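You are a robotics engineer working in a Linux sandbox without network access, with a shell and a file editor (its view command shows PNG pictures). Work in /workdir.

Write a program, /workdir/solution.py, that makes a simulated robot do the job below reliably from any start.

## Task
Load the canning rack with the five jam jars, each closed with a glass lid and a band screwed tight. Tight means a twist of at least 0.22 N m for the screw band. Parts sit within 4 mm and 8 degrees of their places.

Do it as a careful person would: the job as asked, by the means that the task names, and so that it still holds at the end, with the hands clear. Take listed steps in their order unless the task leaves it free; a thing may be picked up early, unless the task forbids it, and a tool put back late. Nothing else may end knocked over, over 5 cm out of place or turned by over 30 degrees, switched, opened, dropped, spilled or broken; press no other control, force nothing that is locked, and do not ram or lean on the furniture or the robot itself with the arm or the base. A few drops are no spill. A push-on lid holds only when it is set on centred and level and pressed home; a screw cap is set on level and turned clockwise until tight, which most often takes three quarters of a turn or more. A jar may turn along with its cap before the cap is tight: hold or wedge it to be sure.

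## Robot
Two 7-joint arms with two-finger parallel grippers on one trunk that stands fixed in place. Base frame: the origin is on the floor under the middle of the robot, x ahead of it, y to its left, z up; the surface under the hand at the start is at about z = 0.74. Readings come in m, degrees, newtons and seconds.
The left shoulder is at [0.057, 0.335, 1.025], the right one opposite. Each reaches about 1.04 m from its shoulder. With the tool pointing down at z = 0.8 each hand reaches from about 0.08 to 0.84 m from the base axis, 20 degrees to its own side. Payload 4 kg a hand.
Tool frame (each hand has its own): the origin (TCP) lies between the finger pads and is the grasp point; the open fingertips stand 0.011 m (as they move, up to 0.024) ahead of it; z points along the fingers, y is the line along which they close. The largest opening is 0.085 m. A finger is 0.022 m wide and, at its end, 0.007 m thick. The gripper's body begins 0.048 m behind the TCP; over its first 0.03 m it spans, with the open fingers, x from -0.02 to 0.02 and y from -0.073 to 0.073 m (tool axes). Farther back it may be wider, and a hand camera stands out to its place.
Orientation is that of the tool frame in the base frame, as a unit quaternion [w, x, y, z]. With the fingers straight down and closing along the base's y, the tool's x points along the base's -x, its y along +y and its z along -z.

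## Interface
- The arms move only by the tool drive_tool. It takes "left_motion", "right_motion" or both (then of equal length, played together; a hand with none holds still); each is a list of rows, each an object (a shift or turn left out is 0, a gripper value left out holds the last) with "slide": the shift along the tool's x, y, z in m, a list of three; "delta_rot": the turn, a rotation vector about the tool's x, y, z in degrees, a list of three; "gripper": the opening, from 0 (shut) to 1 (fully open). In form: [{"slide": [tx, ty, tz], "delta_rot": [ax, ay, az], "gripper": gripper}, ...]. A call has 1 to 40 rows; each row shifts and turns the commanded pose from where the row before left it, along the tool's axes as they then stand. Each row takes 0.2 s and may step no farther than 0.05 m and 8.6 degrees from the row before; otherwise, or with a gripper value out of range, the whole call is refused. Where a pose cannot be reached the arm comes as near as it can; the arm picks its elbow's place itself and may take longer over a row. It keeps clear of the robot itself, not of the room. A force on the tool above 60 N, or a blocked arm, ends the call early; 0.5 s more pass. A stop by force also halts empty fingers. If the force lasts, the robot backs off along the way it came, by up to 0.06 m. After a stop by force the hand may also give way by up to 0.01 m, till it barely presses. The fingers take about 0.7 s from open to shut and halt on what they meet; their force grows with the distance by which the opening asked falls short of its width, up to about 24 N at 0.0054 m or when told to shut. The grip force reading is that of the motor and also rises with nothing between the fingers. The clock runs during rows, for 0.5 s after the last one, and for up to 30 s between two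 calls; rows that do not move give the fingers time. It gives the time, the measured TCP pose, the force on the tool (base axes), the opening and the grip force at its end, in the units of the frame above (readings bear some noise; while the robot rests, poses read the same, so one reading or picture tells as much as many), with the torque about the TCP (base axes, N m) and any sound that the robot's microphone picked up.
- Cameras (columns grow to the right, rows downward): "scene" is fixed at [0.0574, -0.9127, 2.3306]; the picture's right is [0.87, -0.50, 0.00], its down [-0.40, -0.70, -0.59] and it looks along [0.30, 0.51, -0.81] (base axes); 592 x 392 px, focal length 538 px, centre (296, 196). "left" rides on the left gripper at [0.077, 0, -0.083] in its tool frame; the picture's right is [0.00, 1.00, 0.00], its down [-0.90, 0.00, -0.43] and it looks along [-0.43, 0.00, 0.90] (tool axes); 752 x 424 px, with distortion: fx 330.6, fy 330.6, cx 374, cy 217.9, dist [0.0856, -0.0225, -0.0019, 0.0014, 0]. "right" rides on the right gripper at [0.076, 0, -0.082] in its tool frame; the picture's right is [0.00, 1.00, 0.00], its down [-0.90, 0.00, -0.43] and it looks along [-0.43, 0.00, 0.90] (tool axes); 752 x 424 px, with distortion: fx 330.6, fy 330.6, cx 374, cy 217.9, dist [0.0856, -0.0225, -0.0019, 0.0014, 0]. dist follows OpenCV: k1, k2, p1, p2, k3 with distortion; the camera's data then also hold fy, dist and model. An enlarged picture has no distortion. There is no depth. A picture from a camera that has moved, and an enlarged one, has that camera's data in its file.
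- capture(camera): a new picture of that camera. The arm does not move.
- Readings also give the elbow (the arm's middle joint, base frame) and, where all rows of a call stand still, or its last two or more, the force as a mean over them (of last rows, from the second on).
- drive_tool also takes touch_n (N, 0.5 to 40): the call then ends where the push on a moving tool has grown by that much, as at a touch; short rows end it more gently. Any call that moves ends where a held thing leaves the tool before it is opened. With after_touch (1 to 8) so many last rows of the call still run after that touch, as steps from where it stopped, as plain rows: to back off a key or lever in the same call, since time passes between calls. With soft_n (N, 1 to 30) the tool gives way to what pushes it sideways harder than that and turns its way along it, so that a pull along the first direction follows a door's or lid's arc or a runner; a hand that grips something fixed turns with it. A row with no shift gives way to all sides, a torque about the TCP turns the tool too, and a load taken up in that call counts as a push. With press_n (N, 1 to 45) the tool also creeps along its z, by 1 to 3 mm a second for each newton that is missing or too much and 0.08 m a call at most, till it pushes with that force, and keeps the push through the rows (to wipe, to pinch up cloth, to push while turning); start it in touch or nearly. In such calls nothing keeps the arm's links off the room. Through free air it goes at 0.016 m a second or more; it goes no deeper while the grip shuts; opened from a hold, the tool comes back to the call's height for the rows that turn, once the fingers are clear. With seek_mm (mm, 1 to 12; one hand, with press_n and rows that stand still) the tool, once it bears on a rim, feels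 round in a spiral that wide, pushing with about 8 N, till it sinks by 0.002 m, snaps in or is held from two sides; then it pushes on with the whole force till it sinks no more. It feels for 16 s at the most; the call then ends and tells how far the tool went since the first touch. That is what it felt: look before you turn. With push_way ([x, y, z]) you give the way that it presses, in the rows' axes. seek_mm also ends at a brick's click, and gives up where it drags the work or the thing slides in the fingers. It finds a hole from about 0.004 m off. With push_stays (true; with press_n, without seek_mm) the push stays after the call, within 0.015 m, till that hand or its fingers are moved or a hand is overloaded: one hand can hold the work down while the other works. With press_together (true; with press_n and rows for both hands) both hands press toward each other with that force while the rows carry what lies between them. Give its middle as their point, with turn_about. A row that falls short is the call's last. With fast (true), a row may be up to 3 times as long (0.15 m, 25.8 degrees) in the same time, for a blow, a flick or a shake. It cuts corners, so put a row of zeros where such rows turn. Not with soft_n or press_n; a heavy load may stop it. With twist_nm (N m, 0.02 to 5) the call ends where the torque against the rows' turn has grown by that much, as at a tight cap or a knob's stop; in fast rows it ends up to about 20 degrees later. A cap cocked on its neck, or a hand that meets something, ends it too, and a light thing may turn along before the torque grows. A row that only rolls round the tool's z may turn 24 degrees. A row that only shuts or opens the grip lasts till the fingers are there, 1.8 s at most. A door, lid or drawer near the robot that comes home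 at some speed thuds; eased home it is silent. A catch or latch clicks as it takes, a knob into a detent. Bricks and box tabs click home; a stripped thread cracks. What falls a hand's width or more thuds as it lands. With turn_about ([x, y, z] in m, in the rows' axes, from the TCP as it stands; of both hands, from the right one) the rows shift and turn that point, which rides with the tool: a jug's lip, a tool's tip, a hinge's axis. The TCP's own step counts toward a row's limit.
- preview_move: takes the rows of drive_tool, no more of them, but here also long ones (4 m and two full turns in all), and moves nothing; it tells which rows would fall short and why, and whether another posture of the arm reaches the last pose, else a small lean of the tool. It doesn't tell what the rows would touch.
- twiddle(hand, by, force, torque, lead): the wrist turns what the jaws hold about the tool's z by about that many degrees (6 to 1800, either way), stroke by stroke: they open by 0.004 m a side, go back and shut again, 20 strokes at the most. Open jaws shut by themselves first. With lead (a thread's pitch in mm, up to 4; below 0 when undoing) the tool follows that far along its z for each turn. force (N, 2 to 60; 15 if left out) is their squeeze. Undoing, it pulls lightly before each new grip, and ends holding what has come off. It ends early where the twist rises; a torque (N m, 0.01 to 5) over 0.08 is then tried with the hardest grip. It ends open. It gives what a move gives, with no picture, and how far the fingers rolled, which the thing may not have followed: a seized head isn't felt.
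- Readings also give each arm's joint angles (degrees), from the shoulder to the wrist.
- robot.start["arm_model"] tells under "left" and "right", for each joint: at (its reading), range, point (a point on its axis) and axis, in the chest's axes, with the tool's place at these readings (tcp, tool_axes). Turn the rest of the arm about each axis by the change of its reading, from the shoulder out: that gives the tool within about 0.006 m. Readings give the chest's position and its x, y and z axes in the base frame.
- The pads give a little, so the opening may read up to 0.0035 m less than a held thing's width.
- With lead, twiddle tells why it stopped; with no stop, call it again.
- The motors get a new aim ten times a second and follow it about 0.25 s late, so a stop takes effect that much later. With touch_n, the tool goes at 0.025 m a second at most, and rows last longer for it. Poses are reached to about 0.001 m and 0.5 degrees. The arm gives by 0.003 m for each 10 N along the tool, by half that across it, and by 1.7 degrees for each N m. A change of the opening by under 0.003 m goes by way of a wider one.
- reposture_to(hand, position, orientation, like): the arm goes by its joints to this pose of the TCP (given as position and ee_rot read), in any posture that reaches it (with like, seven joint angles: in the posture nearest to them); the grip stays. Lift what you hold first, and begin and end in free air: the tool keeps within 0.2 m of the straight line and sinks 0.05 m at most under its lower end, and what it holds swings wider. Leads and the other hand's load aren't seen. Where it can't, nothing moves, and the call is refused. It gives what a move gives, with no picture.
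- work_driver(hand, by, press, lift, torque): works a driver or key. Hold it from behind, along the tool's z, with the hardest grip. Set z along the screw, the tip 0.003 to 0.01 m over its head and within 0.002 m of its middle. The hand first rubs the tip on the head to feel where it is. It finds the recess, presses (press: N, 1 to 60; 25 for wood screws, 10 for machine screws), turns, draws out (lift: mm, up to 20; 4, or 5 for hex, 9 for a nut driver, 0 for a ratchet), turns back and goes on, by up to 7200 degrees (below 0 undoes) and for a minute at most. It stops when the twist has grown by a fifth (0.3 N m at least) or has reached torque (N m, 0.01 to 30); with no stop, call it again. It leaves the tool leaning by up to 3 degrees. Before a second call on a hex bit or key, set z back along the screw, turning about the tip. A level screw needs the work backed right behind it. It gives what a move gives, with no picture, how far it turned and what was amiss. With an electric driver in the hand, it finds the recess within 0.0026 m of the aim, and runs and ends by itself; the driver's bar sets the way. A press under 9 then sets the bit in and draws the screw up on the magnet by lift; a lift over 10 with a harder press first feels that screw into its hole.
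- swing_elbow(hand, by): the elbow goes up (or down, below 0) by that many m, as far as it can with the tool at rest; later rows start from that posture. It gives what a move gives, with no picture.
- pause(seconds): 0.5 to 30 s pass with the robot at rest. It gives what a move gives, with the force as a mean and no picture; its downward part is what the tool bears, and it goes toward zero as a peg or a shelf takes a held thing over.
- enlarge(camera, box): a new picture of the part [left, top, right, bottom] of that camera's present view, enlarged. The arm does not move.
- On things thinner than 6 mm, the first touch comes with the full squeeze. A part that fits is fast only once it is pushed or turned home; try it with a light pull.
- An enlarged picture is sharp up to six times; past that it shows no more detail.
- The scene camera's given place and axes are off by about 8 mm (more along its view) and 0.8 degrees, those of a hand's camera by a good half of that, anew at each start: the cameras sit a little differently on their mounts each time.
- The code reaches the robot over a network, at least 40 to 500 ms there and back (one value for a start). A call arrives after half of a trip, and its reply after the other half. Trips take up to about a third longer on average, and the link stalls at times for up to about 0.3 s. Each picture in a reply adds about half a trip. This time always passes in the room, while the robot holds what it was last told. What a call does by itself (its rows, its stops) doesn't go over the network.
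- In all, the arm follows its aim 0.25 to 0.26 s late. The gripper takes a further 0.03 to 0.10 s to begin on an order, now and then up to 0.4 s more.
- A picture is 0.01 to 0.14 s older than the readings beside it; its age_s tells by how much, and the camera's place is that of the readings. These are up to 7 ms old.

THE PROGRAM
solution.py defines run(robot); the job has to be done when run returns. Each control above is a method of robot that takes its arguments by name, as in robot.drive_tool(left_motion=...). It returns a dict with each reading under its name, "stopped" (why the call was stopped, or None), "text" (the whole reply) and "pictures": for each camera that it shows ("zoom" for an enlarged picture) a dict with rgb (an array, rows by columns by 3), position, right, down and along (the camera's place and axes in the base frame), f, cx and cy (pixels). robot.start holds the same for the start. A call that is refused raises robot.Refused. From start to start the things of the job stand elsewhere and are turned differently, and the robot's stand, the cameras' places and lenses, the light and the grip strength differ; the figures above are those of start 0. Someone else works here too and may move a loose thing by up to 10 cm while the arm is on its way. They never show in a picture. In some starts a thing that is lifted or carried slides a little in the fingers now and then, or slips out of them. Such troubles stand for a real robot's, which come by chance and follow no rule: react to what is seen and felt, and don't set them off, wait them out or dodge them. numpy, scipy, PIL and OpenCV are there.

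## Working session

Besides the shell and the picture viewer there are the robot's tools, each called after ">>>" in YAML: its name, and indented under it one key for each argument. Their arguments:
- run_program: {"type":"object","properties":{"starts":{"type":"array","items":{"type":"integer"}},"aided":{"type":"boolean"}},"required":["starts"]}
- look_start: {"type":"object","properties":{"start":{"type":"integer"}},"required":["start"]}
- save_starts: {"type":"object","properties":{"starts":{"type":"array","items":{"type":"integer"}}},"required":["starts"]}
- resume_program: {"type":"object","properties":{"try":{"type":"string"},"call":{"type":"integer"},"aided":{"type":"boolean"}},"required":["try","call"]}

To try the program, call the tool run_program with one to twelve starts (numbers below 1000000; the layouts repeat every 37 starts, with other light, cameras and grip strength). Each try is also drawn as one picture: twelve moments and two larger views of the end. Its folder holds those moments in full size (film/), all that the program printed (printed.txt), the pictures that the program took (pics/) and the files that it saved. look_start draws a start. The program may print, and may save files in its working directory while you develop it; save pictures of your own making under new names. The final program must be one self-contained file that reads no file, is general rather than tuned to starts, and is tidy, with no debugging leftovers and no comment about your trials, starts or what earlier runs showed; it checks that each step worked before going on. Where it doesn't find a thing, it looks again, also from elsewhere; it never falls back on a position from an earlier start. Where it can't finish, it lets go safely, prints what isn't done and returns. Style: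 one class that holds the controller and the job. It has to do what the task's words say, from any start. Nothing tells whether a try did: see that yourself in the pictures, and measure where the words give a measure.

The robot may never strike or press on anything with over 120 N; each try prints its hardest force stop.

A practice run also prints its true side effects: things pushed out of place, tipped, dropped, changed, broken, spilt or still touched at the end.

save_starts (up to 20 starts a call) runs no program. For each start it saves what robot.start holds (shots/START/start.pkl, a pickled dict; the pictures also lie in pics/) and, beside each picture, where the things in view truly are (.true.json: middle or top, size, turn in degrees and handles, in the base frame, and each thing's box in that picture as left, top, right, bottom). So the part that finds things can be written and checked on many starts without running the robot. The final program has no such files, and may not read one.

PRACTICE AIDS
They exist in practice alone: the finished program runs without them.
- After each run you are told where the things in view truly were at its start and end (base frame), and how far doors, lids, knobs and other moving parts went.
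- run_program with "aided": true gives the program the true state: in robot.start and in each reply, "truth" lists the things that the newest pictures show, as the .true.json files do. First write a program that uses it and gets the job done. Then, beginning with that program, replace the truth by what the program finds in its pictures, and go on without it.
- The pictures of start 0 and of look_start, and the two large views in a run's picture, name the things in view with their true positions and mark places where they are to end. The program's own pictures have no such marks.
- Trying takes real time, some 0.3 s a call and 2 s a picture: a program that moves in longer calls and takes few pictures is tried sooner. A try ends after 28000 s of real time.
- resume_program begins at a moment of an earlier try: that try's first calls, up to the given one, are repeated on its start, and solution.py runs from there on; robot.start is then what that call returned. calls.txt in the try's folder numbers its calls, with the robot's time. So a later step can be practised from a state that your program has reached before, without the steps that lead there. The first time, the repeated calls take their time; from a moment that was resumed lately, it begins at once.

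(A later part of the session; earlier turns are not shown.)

```bash
cd /workdir && wc -l dev/*.py && cat dev/main.py
```

```text
   233 dev/a1.py
    14 dev/dump.py
    28 dev/e1.py
    39 dev/e2.py
    13 dev/e3.py
    15 dev/e4.py
    19 dev/e5.py
    21 dev/e6.py
   232 dev/e7.py
   239 dev/e8.py
     7 dev/ed.py
   218 dev/eye.py
    56 dev/lib.py
    21 dev/logs.py
  1089 dev/main.py
  1003 dev/main_v1.py
    12 dev/mont.py
    15 dev/ov.py
    15 dev/rl.py
    21 dev/sm.py
    57 dev/tail.py
    24 dev/vis.py
    22 dev/x1.py
  3413 total
"""Close five jam jars with a glass lid and a screw band each, and load them into the canning rack.

Each jar is closed on a clear spot of the table, where one hand can hold it while the other
tightens the band, and is then set into a ring of the rack.

A pose is (x, y, z, heading, tilt): the fingers close along a level line, heading is the side that
the hand's camera is on, and tilt swings the fingertips from straight down toward that side.
A thing's foot is the middle of its underside.  Lengths are in m and angles in degrees.
"""
from contextlib import suppress
from types import SimpleNamespace

import cv2
import numpy as np
from scipy.optimize import least_squares, minimize
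from scipy.spatial.transform import Rotation

UP = np.array([0.0, 0.0, 1.0])
TABLE = 0.74
SIDE = {'left': 1, 'right': -1}
OTHER = {'left': 'right', 'right': 'left'}
SHOULDER = {hand: np.array([0.057, 0.335 * side, 1.025]) for hand, side in SIDE.items()}
UPPER_ARM, FOREARM, HAND = 0.4208, 0.3143, 0.3095
CAMERA = np.array([0.077, 0.0, -0.083])
WIDEST = 0.085
CRUISE = TABLE + 0.15       # an empty hand at this height passes over everything
SPOTS = np.array([(x, y, TABLE) for x in np.arange(0.32, 0.77, 0.02) for y in np.arange(-0.5, 0.51, 0.02)])
HOLD_TILT, HOLD_HEIGHT = 75, 0.038
PITCH, THREAD = 0.005, 455  # the band's lead for each turn, and its turn from first touch to seat
TIGHT = 0.4                 # N m, with a good margin over the 0.22 asked for

# Two poses at the side, each with its joint angles: the hand hangs down, or points ahead.
PARKED = {hand: np.array([0.38, 0.58 * side, TABLE + 0.23, 0, 0]) for hand, side in SIDE.items()}
LEVEL = {hand: np.array([0.69, 0.61 * side, TABLE + 0.41, 5 * side, 90]) for hand, side in SIDE.items()}
PARKED_JOINTS, LEVEL_JOINTS = [-37, 18, 0, 100, 0, 62, 37], [-37, 29, 0, 111, 37, -61, -24]

# The rack: its plate's height, and the plate's holes and the wire rings as complex x + iy.
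PLATE = TABLE + 0.005
HOLES = np.concatenate([radius * np.exp(2j * np.pi * np.arange(n) / n) for radius, n in
                        ((0.015, 6), (0.035, 14), (0.055, 22), (0.075, 30), (0.095, 38))])
RINGS = 0.07j * np.exp(2j * np.pi * np.arange(5) / 5)

# rims: the round edges that show, as outline() takes them.
# patches: (radius, height, colour, share); at least that share of that circle has that colour.
# grip: the heights over the foot of the middle of the grip and of the lowest fingertip.
# seat: how high over a jar's foot the part's foot is put.
SHAPES = {
    'jar': SimpleNamespace(
        radius=0.027, height=0.086, grip=(0.056, 0.040), seat=0,
        rims=[(0.0195, 0.086, 1), (0.0232, 0.086, -1), (0.0235, 0.0725, 1), (0.019, 0.076, -1)],
        patches=[(0.004, 0.081, 'warm', 0.8), (0.011, 0.081, 'warm', 0.85),
                 (0.014, np.linspace(0.012, 0.076, 16), 'jam', 0.12)]),
    'lid': SimpleNamespace(
        radius=0.023, height=0.016, grip=(0.0115, 0.0055), seat=0.079,
        rims=[(0.023, 0.016, 0), (0.023, 0.0085, 0)],
        patches=[(0.006, 0.013, 'glass', 0.8), (0.015, 0.013, 'glass', 0.85)]),
    'band': SimpleNamespace(
        radius=0.028, height=0.024, grip=(0.015, 0.004), seat=0.080,
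        rims=[(0.0277, 0.024, 0), (0.017, 0.024, 0)],
        patches=[(0.0225, 0.024, 'brass', 0.6), (0.008, 0.024, 'dim', 0.6)]),
    'lidded jar': SimpleNamespace(
        radius=0.027, height=0.095,
        rims=[(0.023, 0.095, 0), (0.023, 0.087, 0), (0.0235, 0.0725, 1)],
        patches=[(0.01, 0.088, 'glass', 0.7), (0.021, 0.088, 'glass', 0.7)]),
    'closed jar': SimpleNamespace(
        radius=0.028, height=0.098, grip=(0.084, 0.068), seat=0,
        rims=[(0.0277, 0.098, 0), (0.017, 0.098, 0)],
        patches=[(0.0225, 0.098, 'brass', 0.6), (0.008, 0.096, 'glass', 0.5)]),
    'rack': SimpleNamespace(
        radius=0.107, height=0.005, rims=[(0.107, 0.005, 0)],
        patches=[(0.03, 0.005, 'steel', 0.6), (0.101, 0.005, 'steel', 0.6)]),
    'ring': SimpleNamespace(radius=0.033, height=0.029, rims=[(0.0295, 0.0275, 0), (0.0325, 0.0275, 0)]),
}


# ---------------------------------------------------------------------------------- seeing

def mounted(picture, mount):
    """A view: a picture with its camera, corrected by the shift and turn of the camera's mount."""
    u, _, vt = np.linalg.svd(np.array([picture[k] for k in ('right', 'down', 'along')]).T)
    return SimpleNamespace(
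        rgb=picture['rgb'], origin=picture['position'] + u @ vt @ mount[:3],
        axes=u @ vt @ Rotation.from_rotvec(mount[3:]).as_matrix(),
        focal=np.array([picture['f'], picture.get('fy', picture['f'])]),
        centre=np.array([picture['cx'], picture['cy']]), dist=picture.get('dist', [0] * 5))


def study(view):
    """Add to a view its edges and a mask for each colour, white-balanced on the blue table."""
    smooth = cv2.GaussianBlur(view.rgb.astype(np.float32), (0, 0), 1.2)
    some = smooth[::4, ::4].reshape(-1, 3)
    some = some[(some[:, 2] > 1.15 * some[:, 0]) & (some[:, 1] > 30)]
    gain = [0.73, 1, 1.12] / np.median(some, 0) if len(some) else 1 / 128
    hue, saturation, value = cv2.split(cv2.cvtColor(smooth * np.float32(gain), cv2.COLOR_RGB2HSV))
    blue = (abs(hue - 205) < 22) & (saturation > 0.15)
    glare = smooth.min(2) > 200
    masks = dict(table=blue & (value > 0.2),
                 bare=blue & (value > 0.55),
                 dim=blue | (value < 0.65),
                 jam=(hue < 33) & (saturation > 0.42) | (hue < 50) & (saturation > 0.78),
                 warm=(hue < 55) & (saturation > 0.1) & (value > 0.25) | glare | ~blue & (value > 1.6),
                 brass=(abs(hue - 66) < 34) & (saturation > 0.15) & (value > 0.25) | glare,
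                 glass=~blue & (saturation < 0.52) & (value > 0.45),
                 steel=~blue & (saturation < 0.4) & (value > 0.35) | glare)
    view.masks = {name: mask.astype(np.float32) for name, mask in masks.items()}
    # An edge is a vector of length 0 to 1 at twice the angle of its normal, so its sign is moot.
    gx, gy = (cv2.Sobel(smooth, -1, k, 1 - k) / 8 for k in (1, 0))
    edges = np.stack([(gx * gx - gy * gy).sum(2), (2 * gx * gy).sum(2)], -1)
    slope = np.sqrt(np.linalg.norm(edges, axis=2, keepdims=True)) + 1e-3
    view.edges = edges / (slope * (slope + 5))
    return view


def project(view, points):
    """The pixels of base-frame points; those behind or far beside the camera fall off the picture."""
    q = (points - view.origin) @ view.axes
    x, y = ((q[..., k] / np.maximum(q[..., 2], 1e-4)).clip(-3, 3) for k in (0, 1))
    k1, k2, p1, p2, k3 = view.dist
    r2 = np.minimum(x * x + y * y, 2.5)
    k = 1 + r2 * (k1 + r2 * (k2 + r2 * k3))
    return view.centre + view.focal * np.stack([x * k + 2 * p1 * x * y + p2 * (r2 + 2 * x * x),
                                                y * k + 2 * p2 * x * y + p1 * (r2 + 2 * y * y)], -1)


def sample(image, pixels):
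    """The image's values at rows and columns of pixels, zero outside it."""
    pixels = pixels.astype(np.float32)
    return np.concatenate([cv2.remap(image, pixels[i:i + 30000], None, cv2.INTER_LINEAR)
                           for i in range(0, len(pixels), 30000)])


def grid(centre, half, step):
    """A level square of points about centre."""
    steps = step * np.arange(-round(half / step), round(half / step) + 1)
    x, y = np.meshgrid(steps, steps)
    return centre + np.stack([x, y, 0 * x], -1)


def circle(radius, height, count=48):
    """Points of a circle about the z axis."""
    angle = 2 * np.pi * np.arange(count) / count
    return np.c_[radius * np.cos(angle), radius * np.sin(angle), np.full(count, height)]


def outline(view, feet, rims, axes=np.eye(3)):
    """For each foot, how well (up to 1) the rims of a round thing there would lie on edges.

    A rim is (radius, height, side); side is 1 if only its near half shows, -1 if only its far
    half, and else 0.
    """
    total = count = 0
    for radius, height, side in rims:
        points = feet[:, None] + circle(radius, height) @ axes.T
        pixels = project(view, points)
        along = np.angle((np.roll(pixels, 1, 1) - np.roll(pixels, -1, 1)) @ [1, 1j])
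        shown = side * np.sum((view.origin - points) * (circle(1, 0) @ axes.T), 2) >= 0
        edge = sample(view.edges, pixels) @ [1, 1j]
        total = total - np.sum(shown * (edge * np.exp(-2j * along)).real, 1)
        count = count + shown.sum(1)
    return total / np.maximum(count, 1)


def find(view, kind, near, reach, surround=0.2):
    """The things of one kind that seem to stand within reach of near, at its height, with scores.

    The table has to show round at least the share surround of each.
    """
    shape = SHAPES[kind]
    feet = grid(near, reach, 0.003).reshape(-1, 3)
    for radius, height, colour, share in shape.patches + [(shape.radius + 0.018, shape.height, 'table', surround)]:
        for stride, least in ((5, 0.1), (1, share)):
            pixels = project(view, feet[:, None] + circle(radius, height, 16)[::stride])
            feet = feet[sample(view.masks[colour], pixels).mean(1) >= least]
            if not len(feet):
                return []
    feet = (feet[:, None] + grid(0 * UP, 0.001, 0.001).reshape(-1, 3)).reshape(-1, 3)
    scores = outline(view, feet, shape.rims)
    found = []
    while scores.max() > 0.3:
        best = feet[scores.argmax()]
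        scores[np.linalg.norm(feet - best, axis=1) < 1.7 * shape.radius] = 0
        close = grid(best, 0.002, 0.00025).reshape(-1, 3)
        fit = outline(view, close, shape.rims)
        found.append(SimpleNamespace(kind=kind, foot=close[fit.argmax()], axis=UP, score=fit.max()))
    return found


def fit_held(view, rims, foot, heading):
    """The score, the foot and the lean toward heading of a thing that may have slid in the fingers."""
    def axes(lean):
        return Rotation.from_euler('yz', [lean, heading], degrees=True).as_matrix()

    def scores(shifts, lean):
        return (outline(view, foot + shifts @ axes(0).T / 1000, rims, axes(lean))
                - 0.012 * min(abs(lean), 8) - 0.002 * np.linalg.norm(shifts, axis=1))

    shifts = np.mgrid[-14:15, 0:1, -40:17].reshape(3, -1).T
    leans = range(-24, 25, 6)
    table = np.array([scores(shifts, lean) for lean in leans])
    i, k = np.unravel_index(table.argmax(), table.shape)
    guess = np.r_[shifts[k], leans[i] / 2]
    fit = minimize(lambda x: -scores(x[None, :3], 2 * x[3])[0], guess, method='Nelder-Mead',
                   options=dict(initial_simplex=guess + 0.6 * np.eye(5, 4), xatol=0.05, fatol=0.001))
    return -fit.fun, foot + axes(0) @ fit.x[:3] / 1000, 2 * fit.x[3]


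def middle(thing):
    return thing.foot + thing.axis * SHAPES[thing.kind].height / 2


def apart(a, b):
    """The level distance between points."""
    return np.linalg.norm(a[..., :2] - b[..., :2], axis=-1)


def hidden(view, thing, others):
    """Whether the other things already account for the part of the picture where thing would be."""
    taken = np.zeros(view.rgb.shape[:2], np.float32)
    for other in others:
        shape = SHAPES[other.kind]
        hull = project(view, other.foot + np.r_[circle(shape.radius, 0), circle(shape.radius, shape.height)])
        cv2.fillConvexPoly(taken, cv2.convexHull(hull.round().astype(np.int32)), 1)
    shape = SHAPES[thing.kind]
    return sample(taken, project(view, thing.foot + circle(0.5 * shape.radius, shape.height)[None])).mean() > 0.5


def bare(view, thing):
    """Whether the view shows the table where the thing would be."""
    shape = SHAPES[thing.kind]
    points = middle(thing) + circle(0.7 * shape.radius, 0)
    return sample(view.masks['bare'], project(view, points[None])).mean() > 0.7


def on_rack(rack, places):
    """The base-frame points of places on the plate of a rack at (x, y, turn in radians)."""
    w = rack[0] + 1j * rack[1] + places * np.exp(1j * rack[2])
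    return np.stack([w.real, w.imag, np.full(w.shape, PLATE)], -1)


def match_rack(view, rack, shift, turn):
    """The rack's pose within shift and turn of a guess, and the holes seen (pixels, places), or None."""
    step = 0.0005
    plane = grid(np.r_[rack[:2], PLATE], 0.105 + shift, step)
    grey = sample(cv2.cvtColor(view.rgb, cv2.COLOR_RGB2GRAY), project(view, plane))
    shade = grey / (cv2.medianBlur(grey, 27) + 1.0)
    deepest = cv2.erode(shade, np.ones((13, 13)))
    dark = (shade < (1 + deepest) / 2) & (deepest < 0.75)
    _, _, stats, middles = cv2.connectedComponentsWithStats(dark.astype(np.uint8))
    w, h, area = stats[:, 2:].T
    round_ = (np.minimum(w, h) >= 7) & (np.maximum(w, h) <= 13) & (abs(w - h) <= 2) & (area > 0.68 * w * h)
    spots = (plane[0, 0, :2] + middles[round_] * step) @ [1, 1j]

    # At each turn and scale, each pair of a dark spot and a hole votes for a place of the rack's middle.
    xs, ys = (centre + np.arange(-shift, shift, 0.001) for centre in rack[:2])

    def poll(factor):
        votes = (spots[:, None] - factor * HOLES).ravel()
        count = cv2.GaussianBlur(np.histogram2d(votes.real, votes.imag, (xs, ys))[0], (0, 0), 1)
        i, k = np.unravel_index(count.argmax(), count.shape)
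        return count[i, k], factor, complex(xs[i] + 0.0005, ys[k] + 0.0005)

    factors = np.outer(np.exp(1j * (rack[2] + np.radians(range(-turn, turn + 1)))), np.linspace(0.96, 1.04, 5))
    _, factor, centre = max(map(poll, factors.ravel()), key=lambda result: result[0])
    for limit in (0.004, 0.002):
        misses = abs(spots[:, None] - centre - factor * HOLES)
        seen, holes = spots[misses.min(1) < limit], HOLES[misses.argmin(1)[misses.min(1) < limit]]
        if len(seen) < max(10, 0.75 * np.sum(abs(spots - centre) < 0.1)):
            return None
        factor, centre = np.polyfit(holes, seen, 1)
    return np.array([centre.real, centre.imag, np.angle(factor)]), project(view, on_rack((0, 0, 0), seen)), holes


def fit_mount(sightings, rack):
    """The camera's mount and the rack's pose that explain sightings of (picture, pixels, holes).

    Each picture may be off by a fraction of a millimetre of its own, as the arm's readings are.
    """
    def misfit(x):
        errors = [(project(mounted(picture, x[:6]), on_rack(x[6:9], holes) + own) - pixels).ravel() / 0.3
                  for (picture, pixels, holes), own in zip(sightings, x[9:].reshape(-1, 3))]
        return np.concatenate(errors + [x[:6] / 0.007, x[9:] / 0.0007])

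    x = least_squares(misfit, np.r_[np.zeros(6), rack, np.zeros(3 * len(sightings))],
                      loss='soft_l1', f_scale=3, x_scale=0.001).x
    return x[:6], x[6:9]


# ---------------------------------------------------------------------------------- the arm's geometry
< truncated lines 314-803 >
...t = (crowding(room(way[1:, able], hand_balls(WIDEST), posts).min(0) - 0.004)
                            + crowding(clearance[able]) + 100 * abs(far[able] - 0.6)
                            + 0.1 * abs(heading + 70 * side) + 4 * (hand == 'right'))
                    options.append((cost.min(), spots[able][cost.argmin()], hand, heading))
        return min(options, key=lambda option: option[0])

    # ------------------------------------------------------------------ handling

    def pick(self, thing, plan):
        """Grip a thing as plan() says, by (cost, hand, offset, grasp), once it is seen to keep its place."""
        for _ in range(8):
            cost, hand, offset, grasp = plan()
            if cost == np.inf:
                raise RuntimeError(f'the {thing.kind} is out of reach')
            before, top = thing.foot, thing.foot[2] + SHAPES[thing.kind].height
            self.use(hand)
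            self.sight(hand, thing, *grasp[3:], max(CRUISE, top + 0.06))
            if apart(thing.foot, before) < 0.006:
                before, grasp = thing.foot, pose_at(thing.foot, offset, *grasp[3:])
                self.move(hand, *(raised(grasp, z - grasp[2]) for z in (self.pose(hand)[2], top + 0.035)), step=0.025)
                self.aim[hand] = self.measured(hand)
                if self.locate(self.look(hand), thing) and apart(thing.foot, before) < 0.003:
                    return self.grasp(hand, thing, pose_at(thing.foot, offset, *grasp[3:]))
        raise RuntimeError(f'the {thing.kind} does not keep its place')

    def grasp(self, hand, thing, pose):
        """Go down to a pose and shut the fingers on a thing."""
        if self.move(hand, pose, step=0.02, touch_n=5):
            raise RuntimeError(f'the hand met something on its way down to the {thing.kind}')
        self.settle(hand, pose)
        self.take_hold(hand, thing.kind)
        position, axes = self.measured(hand)
        thing.hand, thing.offset = hand, axes.T @ (thing.foot - position) * [1, 0, 1]
        thing.tilt, thing.slid = pose[4], False

    def take(self, thing, target):
        """Grip a thing so that it can be carried to a target."""
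        self.pick(thing, lambda: self.plan(thing, target))
        self.things = [other for other in self.things if other is not thing]
        self.held = thing

    def placings(self, foot, *but):
        """The poses all round that bring the held thing's foot to a point, and each one's cost."""
        held = self.held
        poses, cost = self.stances(held.hand, foot, held.offset, held.tilt,
                                   2 * SHAPES[held.kind].radius + 0.01, self.posts(*but))
        ways = within_reach(held.hand, raised(np.linspace(self.pose(held.hand), poses, 20), 0.04))
        return poses, cost + 30 * ~comfortable(held.hand, ways, slack=6).all(0)

    def lower(self, home, start, beyond):
        """Feel down from start over home to beyond it.  Returns how far over home the held thing lands."""
        hand = self.held.hand
        self.move(hand, raised(home, start), step=0.015)
        self.settle(hand, raised(home, start))
        self.move(hand, raised(home, -beyond), step=0.005, touch_n=3 if self.held.kind == 'lid' else 6)
        height = self.measured(hand)[0][2] - home[2]
        self.move(hand, raised(home, height))
        return height

    def aim_at(self, target):
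        """Look at the target and the held thing.  Returns the pose that joins them, and the free arc."""
        held = self.held
        seat = SHAPES[held.kind].seat * UP
        for _ in range(8):
            before = target.foot
            poses, cost = self.placings(target.foot + seat, target)
            if cost.min() == np.inf:
                raise RuntimeError(f'the {target.kind} is out of reach')
            first = last = poses[cost.argmin(), 3]
            if held.kind == 'band':
                first, last = longest_arc(poses[:, 3], cost < cost.min() + 25)
            z = poses[0, 2] - seat[2] + SHAPES[target.kind].height + 0.03
            self.check_grip(self.sight(held.hand, target, first, held.tilt, z))
            if apart(target.foot, before) < 0.004:
                return pose_at(target.foot + seat, held.offset, first, held.tilt), first - last
        raise RuntimeError(f'the {target.kind} does not keep its place')

    def put(self, target):
        """Set the held thing on or into a target, and feel that it goes in.  Returns the free arc."""
        held, hand = self.held, self.held.hand
        rim = SHAPES[target.kind].height - SHAPES[held.kind].seat
        for nudge in (0 * UP, 0 * UP, *circle(0.002, 0, 5)):
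            home, arc = self.aim_at(target)
            if abs(self.now[hand + '_opening'] - 2 * SHAPES[held.kind].radius) > 0.003:
                raise RuntimeError(f'the {held.kind} sits badly in the fingers')
            home[:3] += nudge
            self.carry(raised(home, rim + 0.006), target)
            height = self.lower(home, rim + 0.006, 0.01)
            if -0.005 < height < min(0.6 * rim, 0.007):
                return arc
            self.move(hand, raised(home, max(rim, height) + 0.006))
            if held.slid:
                break
        raise RuntimeError(f'the {held.kind} does not go down at the {target.kind}')

    def set_down(self, near):
        """Stand the held thing on the table, as near to a point as there is room."""
        held, posts = self.held, self.posts()[1:]
        spots = SPOTS[(apart(SPOTS[:, None], posts) - posts[:, 2]).min(1) > 0.045]
        for spot in spots[np.argsort(apart(spots, near))]:
            poses, cost = self.placings(spot)
            if cost.min() < 50:
                break
        else:
            raise RuntimeError(f'there is no room to set the {held.kind} down')
        self.carry(poses[cost.argmin()])
        self.check_grip(self.look(held.hand))
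        home = pose_at(spot, held.offset, poses[cost.argmin(), 3], held.tilt)
        height = self.lower(home, np.clip(self.pose(held.hand)[2] - home[2], 0.005, 0.04), 0.02)
        held.foot = spot
        self.things.append(held)
        self.release()
        if height > 0.008:
            raise RuntimeError(f'the {held.kind} touched down too soon')

    def release(self):
        held, self.held = self.held, None
        self.grip(held.hand, 2 * SHAPES[held.kind].radius + 0.01)
        self.rise(held.hand)

    def turn_over(self):
        """Pass a thing that is held upside down to the other hand, which takes it from its other end."""
        held, shape = self.held, SHAPES[self.held.kind]
        giver, taker = held.hand, OTHER[held.hand]
        meeting, offset = np.array([0.5, 0, TABLE + 0.3]), grip_offset(shape.radius, *shape.grip, 0)
        offered, withdrawn = (pose_at(meeting, held.offset + back * UP, -90 * SIDE[giver], 90 + held.tilt / 2)
                              for back in (0, 0.1))
        near, far = (pose_at(meeting, offset + (back - shape.height) * UP, -90 * SIDE[taker], 90 + held.tilt / 2)
                     for back in (0, 0.09))
        rolls = np.linspace(0, 90 * SIDE[taker], 13)
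        self.carry(PARKED[giver])
        self.level(giver, offered)
        self.level(taker, far)
        self.drive(taker, [[*far, roll] for roll in rolls])
        try:
            if self.drive(taker, [[*pose, rolls[-1]] for pose in np.linspace(far, near, 8)], touch_n=5):
                raise RuntimeError(f'the hands met while passing the {held.kind}')
            self.take_hold(taker, held.kind)
            held.hand, held.offset, held.tilt = taker, offset, 0
            self.grip(giver, WIDEST)
        finally:
            self.move(giver, withdrawn, step=0.02)
            self.park(giver)
            self.drive(taker, [[*self.aim[taker][0], *far[3:], roll] for roll in rolls[::-1]])
            self.park(taker)

    def stroke(self, hand, offset, by):
        """Turn the gripped band clockwise, bearing lightly on it and following it down the thread."""
        pose = self.pose(hand)
        turns = np.linspace(0, by, int(by / 8) + 2)
        pivots = pose[:3] + frame(*pose[3:]) @ offset - np.outer(PITCH * turns / 360, UP)
        poses = pose_at(pivots, offset, pose[3] - turns, pose[4])
        self.drive(hand, np.r_[raised(poses, -0.004), poses[-1:]])
        self.turned += by

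    def twist_home(self, hand, last):
        """Turn the gripped band on as far as heading last.  Returns whether it got tight."""
        while (pose := self.pose(hand))[3] > last + 3:
            turns = np.arange(0, pose[3] - last, 2.5)
            if not self.drive(hand, pose - np.outer(turns, [0, 0, PITCH / 360, 1, 0]), twist_nm=0.2):
                break
            for count in range(14):
                twist = self.now[hand + '_wrist_torque'][2]
                if twist > TIGHT:
                    return True
                if count > 2 and twist < 0.1:
                    break
                self.move(hand, self.pose(hand) - [0, 0, 0, 1.5, 0])
        return False

    # ------------------------------------------------------------------ the job

    def make_room(self):
        """Choose a jar if none is in work, and move it if it cannot be held where it stands."""
        for jar in [self.jar] if self.jar else self.loose('jar'):
            if self.workplace(jar, np.r_[jar.foot[:2], TABLE][None])[0] < (45 if self.jar else 12):
                self.jar = jar
                return
        jar = self.jar or self.easiest('jar', SimpleNamespace(foot=np.r_[self.rack[:2], TABLE + 0.1]))
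        spot = self.workplace(jar, SPOTS[abs(SPOTS[:, 1]) < 0.25])[1]
        if spot is None:
            raise RuntimeError('there is no room to close a jar')
        if apart(spot, jar.foot) > 0.015:
            self.take(jar, SimpleNamespace(foot=spot))
            self.set_down(spot)
        self.jar = jar

    def put_lid_on(self):
        self.take(self.easiest('lid', self.jar), self.jar)
        self.put(self.jar)
        self.jar.kind, self.turned, self.tight = 'lidded jar', 0, False
        self.release()

    def put_band_on(self):
        band = self.easiest('band', self.jar)
        self.take(band, self.jar)
        arc = self.put(self.jar)
        self.jar.kind, self.turned, self.tight, self.held = 'closed jar', 0, False, None
        self.stroke(band.hand, band.offset, arc)
        self.grip(band.hand, 0.07)
        self.rise(band.hand)

    def tighten(self):
        """Run the band down with one hand, then hold the jar with the other and twist it tight."""
        jar, shape = self.jar, SHAPES['closed jar']
        offset = grip_offset(shape.radius, 0.089, 0.078, 0)
        stance = SimpleNamespace()

        def plan():
            cost, _, stance.holder, stance.heading = self.workplace(jar, np.r_[jar.foot[:2], TABLE][None])
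            if cost > 60:
                raise RuntimeError('there is no room to hold the jar')
            hand = OTHER[stance.holder]
            poses, costs = self.stances(hand, jar.foot, offset, 0, 0.07, self.posts(jar))
            stance.first, stance.last = longest_arc(poses[:, 3], costs < 40)
            return cost, hand, offset, pose_at(jar.foot, offset, stance.first, 0)

        def regrip(heading):
            self.grip(hand, 0.066)
            self.move(hand, np.r_[self.pose(hand)[:3], heading, 0])

        self.pick(jar, plan)
        hand, holder = jar.hand, stance.holder
        while self.turned < THREAD:
            self.stroke(hand, offset, min(THREAD + 15 - self.turned, stance.first - stance.last))
            if self.turned < THREAD:
                regrip(stance.first)
                self.take_hold(hand, 'band')

        # The hands' cameras and knuckles pass each other only while both face the same way.
        first, last = min(stance.heading + 40, stance.first), max(stance.heading - 30, stance.last)
        regrip(first)
        high, *way = side_way(np.r_[self.measured(hand)[0][:2], TABLE], stance.heading)
        self.level(holder, high)
        try:
            if self.move(holder, *way, step=0.02, touch_n=7):
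                raise RuntimeError('the holding hand met something on its way to the jar')
            self.settle(holder, way[-1])
            self.take_hold(holder, 'jar')
            for _ in range(int(1.5 * THREAD / (first - last))):
                self.take_hold(hand, 'band')
                self.tight = self.twist_home(hand, last)
                if self.tight:
                    break
                regrip(first)
            else:
                raise RuntimeError('the band turns without getting tight')
        finally:
            self.grip(hand, 0.07)
            self.grip(holder, WIDEST)
            self.move(holder, way[0], high, step=0.02)
            self.park(holder)

    def load(self):
        """Set the closed jar into the farthest empty ring, and see that it stands there."""
        jar = self.jar
        ring = max((ring for ring in self.rings if not ring.filled), key=lambda ring: ring.foot[0])
        self.take(jar, ring)
        self.put(ring)
        ring.filled, self.jar, self.tight = True, None, False
        self.release()

    def next_step(self):
        if not self.jar:
            self.make_room()
        elif self.jar.kind == 'jar':
            self.put_lid_on()
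        elif self.jar.kind == 'lidded jar':
            self.put_band_on()
        elif not self.tight:
            self.make_room()
            self.tighten()
        else:
            self.load()

    def let_go(self):
        """Set down what is still held, open the hands and take them out of the way."""
        if self.held and self.now[self.held.hand + '_opening'] > 0.01:
            self.set_down(self.pose(self.held.hand))
        self.held = None
        for hand in SIDE:
            if hand not in self.parked:
                self.grip(hand, self.now[hand + '_opening'] + 0.012)
                self.park(hand)

    def work(self):
        troubles, sure = 0, False
        while troubles < 6:
            try:
                if not sure or not self.wanted('jar'):
                    self.let_go()
                    self.survey()
                    sure = True
                    if not self.wanted('jar'):
                        break
                left = self.wanted('jar')
                self.next_step()
                troubles *= left == self.wanted('jar')
            except (RuntimeError, self.robot.Refused) as trouble:
                print(f'At {self.now["t"]} s: {trouble}')
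                troubles, sure = troubles + 1, False
        for _ in range(2):
            with suppress(RuntimeError, self.robot.Refused):
                self.let_go()
            self.held = None
        left = self.wanted('jar')
        print(f'Not done: {left} of the five jars are not closed and in the rack.' if left else
              'Done: five jars are closed tight and stand in the rack.')


def run(robot):
    Canner(robot).work()
```

```bash
cd /workdir && cat dev/tail.py && echo ------- && cat dev/x1.py && echo ------ && cat dev/sm.py dev/rl.py dev/dump.py dev/ed.py; ls runs
```

```text
# ---- development hooks
import pickle, traceback, sys
np.set_printoptions(precision=4, suppress=True, linewidth=220)
_H={'jar':0.086,'lid':0.016,'band':0.024,'rack':0.034}
class Spy:
    def __init__(s,robot):
        s.r=robot; s.start=robot.start; s.Refused=robot.Refused; s.n=0; s.log=[]; s.truth=robot.start.get('truth',[]); s.c=None
    def __getattr__(s,name):
        def call(**kw):
            r=getattr(s.r,name)(**kw); s.n+=1; s.truth=r.get('truth',[])
            who='/'.join(f.name for f in traceback.extract_stack()[:-1] if f.name not in('run','work','next_step','drive','move','<module>','wrapped','capture','look','main','_run_module_as_main','_run_code','<lambda>','limited'))[-60:]
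            ex=[l[:150] for l in r['text'].split('\n') if not l.startswith(('t:','left_','right_','chest','left joints','right joints','stops so')) and 'asked' not in l]
            if ex and name not in('capture','swing_elbow'): print('   !',s.n,who,name,ex,r.get('left_joint angles'),r.get('right_joint angles'))
            if name=='capture':
                h=kw['camera']; pic=dict(r['pictures'][h]); pic['rgb']=cv2.imencode('.png',pic['rgb'])[1]; c=s.c
                s.log.append(dict(tag=who,cam=h,pic=pic,truth=s.truth,call=s.n,mount=c.mount.get(h),state={k:v for k,v in c.now.items() if k not in('pictures','truth')},
                    world=pickle.loads(pickle.dumps({k:v for k,v in c.__dict__.items() if k not in('robot','now')}))))
            return r
        return call
    def err(s,kind,foot):
        k,dz={'lidded jar':('jar',0),'closed jar':('band',0.074)}.get(kind,(kind,0))
        T=[(np.array(t['centre'])-UP*(_H[k]/2+dz),t) for t in s.truth if t['name'].endswith(k)] if k in _H else []
        if not T: return ''
        f,t=min(T,key=lambda ft:np.linalg.norm(ft[0]-foot)); return 'err %s tilt %s yaw %s'%(((foot-f)*1000).round(1),t['tilt'],t['yaw'])
def hook(name,after):
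    f=getattr(Canner,name)
    def wrapped(c,*a,**k):
        r=f(c,*a,**k); t=after(c,r,*a,**k)
        if t is not None: print(c.robot.n,c.now['t'],name,*t)
        return r
    setattr(Canner,name,wrapped)
def heldfoot(c):
    p,R=c.measured(c.held.hand); return p+R@c.held.offset
hook('take_stock',lambda c,r,v:[len(c.things),[(t.kind,float(round(t.score,2))) for t in c.things]])
hook('calibrate',lambda c,r,h,n:[h,c.mount[h],r,c.robot.err('rack',np.r_[r[:2],TABLE])])
hook('locate',lambda c,r,v,t:None if t.kind=='spot' else [t.kind,r,t.foot,c.robot.err('rack',np.r_[c.rack[:2],TABLE]) if t.kind=='ring' else c.robot.err(t.kind,t.foot)])
hook('check_grip',lambda c,r,v:[4*c.held.slid,c.held.offset,round(c.held.tilt,1),c.robot.err(c.held.kind,heldfoot(c))])
hook('take_hold',lambda c,r,h,k:[h,k,c.pose(h),c.now[h+'_opening'],c.now[h+'_contact_force'],c.now[h+'_joint angles'],np.round(posture(h,c.pose(h)),2)])
hook('put',lambda c,r,t:[c.held.kind,c.pose(c.held.hand),'dz',round((heldfoot(c)[2]-t.foot[2]-SHAPES[c.held.kind].seat)*1000,1),c.robot.err(c.held.kind,heldfoot(c)),c.now[c.held.hand+'_contact_force']])
hook('stroke',lambda c,r,h,o,by:[round(by),c.measured(h)[0],c.now[h+'_contact_force'],'band',c.robot.err('closed jar',np.r_[c.jar.foot[:2],TABLE]),'jar',c.robot.err('jar',np.r_[c.jar.foot[:2],TABLE])])
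hook('twist_home',lambda c,r,h,l:[r,round(c.pose(h)[3]),round(l),c.now[h+'_wrist_torque'],c.now[h+'_contact_force'],'band',c.robot.err('closed jar',np.r_[c.jar.foot[:2],TABLE]),'jar',c.robot.err('jar',np.r_[c.jar.foot[:2],TABLE])])
hook('move',lambda c,r,h,*g,**k:['touch',r,c.now[h+'_contact_force'],'short',round((c.measured(h)[0][2]-g[-1][2])*1000,1)] if 'touch_n' in k and (r or c.held) else None)
hook('inspect_rack',lambda c,r:[[bool(r.filled) for r in c.rings]])
hook('reposture',lambda c,r,h,p,j:[h,p,c.now[h+'_joint angles']])
JARS=5
def run(robot):
    spy=Spy(robot); c=spy.c=Canner(spy); step=c.next_step
    def limited():
        if sum(r.filled for r in c.rings)>=JARS: raise KeyboardInterrupt
        step()
    Canner.next_step=lambda c:limited()
    try: c.work()
    except KeyboardInterrupt: pass
    except Exception: print(traceback.format_exc())
    pickle.dump(spy.log,open('log.pkl','wb')); print('='*2100)
-------

def work(c):
    c.let_go(); c.survey(); made=[]
    def spot(x,y): return np.array([x,y,TABLE])
    def tip(kind,near,t1,t2,z):
        th=min(c.loose(kind),key=lambda t:apart(t.foot,near)); sh=SHAPES[kind]; h='left' if near[1]>0 else 'right'
        def plan():
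            off=grip_offset(sh.radius,*sh.grip,t1); g,co=c.stances(h,th.foot,off,t1,2*sh.radius+0.026,c.posts(th)); return co.min(),h,off,g[co.argmin()]
        c.pick(th,plan); c.things=[o for o in c.things if o is not th]; c.held=th; c.rise(h,0.95)
        mid=th.offset+frame(0,t1).T@UP*sh.height/2; hd=bearing(h,near)
        c.move(h,pose_at(near+0.2*UP,mid,hd,t2)); c.move(h,pose_at(near+z*UP,mid,hd,t2),step=0.02,touch_n=6); c.release(); made.append(near); c.things.append(SimpleNamespace(kind='ring',foot=near+0.03*UP,axis=UP))
    for kind,near in(('lid',spot(0.36,-0.36)),('band',spot(0.52,-0.42))):
        th=min(c.loose(kind),key=lambda t:apart(t.foot,spot(0.4,-0.1))); c.take(th,th); c.turn_over(); c.set_down(spot(0.36,-0.1) if kind=='lid' else spot(0.48,-0.1)); made.append(th.foot); th.kind='ring'
    tip('jar',spot(0.34,0.25),45,-40,0.036)
    tip('band',spot(0.38,-0.4),55,-35,0.029)
    c.overview(0); c.overview(1)
    for p in made:
        h='left' if p[1]>0 else 'right'; c.use(h)
        for side,tilt,z in((0,0,0.92),(80,0,0.9),(-80,0,0.9)):
            c.travel(h,view_pose(h,p,bearing(h,p)+side,tilt,10 if side==0 else 30,z),WIDEST); c.capture(h)
        print([(t['name'],t['centre'],t['tilt']) for t in c.robot.truth if t['tilt']>5])
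Canner.work=work
------
import sys,re,glob,numpy as np
for d in sorted(sum((glob.glob('runs/'+a+'*') for a in sys.argv[1:]),[])):
    L=open(d+'/printed.txt').read().split('\n'); print('##',d); E={}; tw=[]; dz={}; ex=[]; n=0
    for l in L:
        w=l.split()
        if l.startswith(('At ','   !','Not','Could','Trace','  File')) or 'Error' in l: print(l[:230])
        elif len(w)>3:
            m=re.search(r'err \[([^\]]*)\]',l); e=np.array(m.group(1).split(),float) if m else None
            if w[2]=='locate':
                if 'False' in l: print(l[:150])
                elif e is not None:
                    E.setdefault(w[3],[]).append(np.hypot(*e[:2]))
                    if np.hypot(*e[:2])>2.5: print(l[:150])
            if w[2]=='check_grip' and (float(w[3])>3 or e is not None and np.linalg.norm(e)>3): print(l[:150])
            if w[2]=='twist_home':
                n+=1
                if w[3]=='True': tw.append((n,float(w[8].strip('],')))); n=0
            if w[2]=='put': dz.setdefault(w[3],[]).append(float(w[w.index('dz')+1]))
            if w[2]=='move' and (w[4]=='False' or not 6<float(w[-1])<13): print(l[:150])
            if w[2]=='take_stock': print(*w[:4],'min',l[-16:])
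    print({k:(round(float(np.mean(v)),1),round(float(max(v)),1)) for k,v in E.items()}); print('twist',tw); print('dz',dz)
import sys,pickle,cv2,numpy as np
sys.path.insert(0,'dev')
from main import *
np.set_printoptions(precision=4,suppress=True,linewidth=200)
_H={'jar':0.086,'lid':0.016,'band':0.024,'rack':0.034}
def log(run):
    L=pickle.load(open(f'runs/{run}/log.pkl','rb'))
    for l in L: l['pic']['rgb']=cv2.imdecode(l['pic']['rgb'],1)
    return L
def true(l,kind,near):
    k,dz={'lidded jar':('jar',0),'closed jar':('band',0.074)}.get(kind,(kind,0))
    T=[np.array(t['centre'])-UP*(_H[k]/2+dz) for t in l['truth'] if t['name'].endswith(k)]
    return min(T,key=lambda f:np.linalg.norm(f-near)) if T else None
def canner(l):
    c=Canner.__new__(Canner); c.__dict__.update(pickle.loads(pickle.dumps(l['world']))); c.now=l['state']; return c
import sys,pickle,cv2,numpy as np
from PIL import Image,ImageDraw
out,cols,sc,*items=sys.argv[1:]; cols=int(cols); sc=float(sc); ims=[]; cache={}
for it in items:
    run,idx=it.split(':')
    if run not in cache: cache[run]=pickle.load(open(f'runs/{run}/log.pkl','rb'))
    L=cache[run]
    if idx=='?': print([(i,l['tag'][-24:]) for i,l in enumerate(L)]); continue
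    for i in idx.split(','):
        l=L[int(i)]; im=Image.fromarray(cv2.imdecode(l['pic']['rgb'],1)); im=im.resize((int(im.width*sc),int(im.height*sc)),Image.LANCZOS); ImageDraw.Draw(im).text((3,3),f"{run} {i} {l['tag'][-30:]}",fill=(255,255,0)); ims.append(im)
if ims:
    w=max(i.width for i in ims); h=max(i.height for i in ims); W=Image.new('RGB',(w*cols,h*((len(ims)+cols-1)//cols)))
    for k,i in enumerate(ims): W.paste(i,(w*(k%cols),h*(k//cols)))
    W.save(out)
class Ed:
    def __init__(e,p='/workdir/dev/main.py'): e.p=p; e.s=open(p).read()
    def sub(e,a,b):
        assert e.s.count(a)==1,(e.s.count(a),a); e.s=e.s.replace(a,b)
    def cut(e,a,b,new):
        i=e.s.index(a); j=e.s.index(b,i); e.s=e.s[:i]+new+e.s[j:]
    def save(e): open(e.p,'w').write(e.s)
003_start2
004_start2
005_start0
006_start0
007_start0
008_start0
009_start0
010_start1
010_start12
010_start6
011_start1
011_start12
011_start23
011_start6
012_start12
012_start2
012_start6
012_start7
013_start7
014_start5
014_start7
015_start0
015_start12
015_start30
015_start7
016_start5
```

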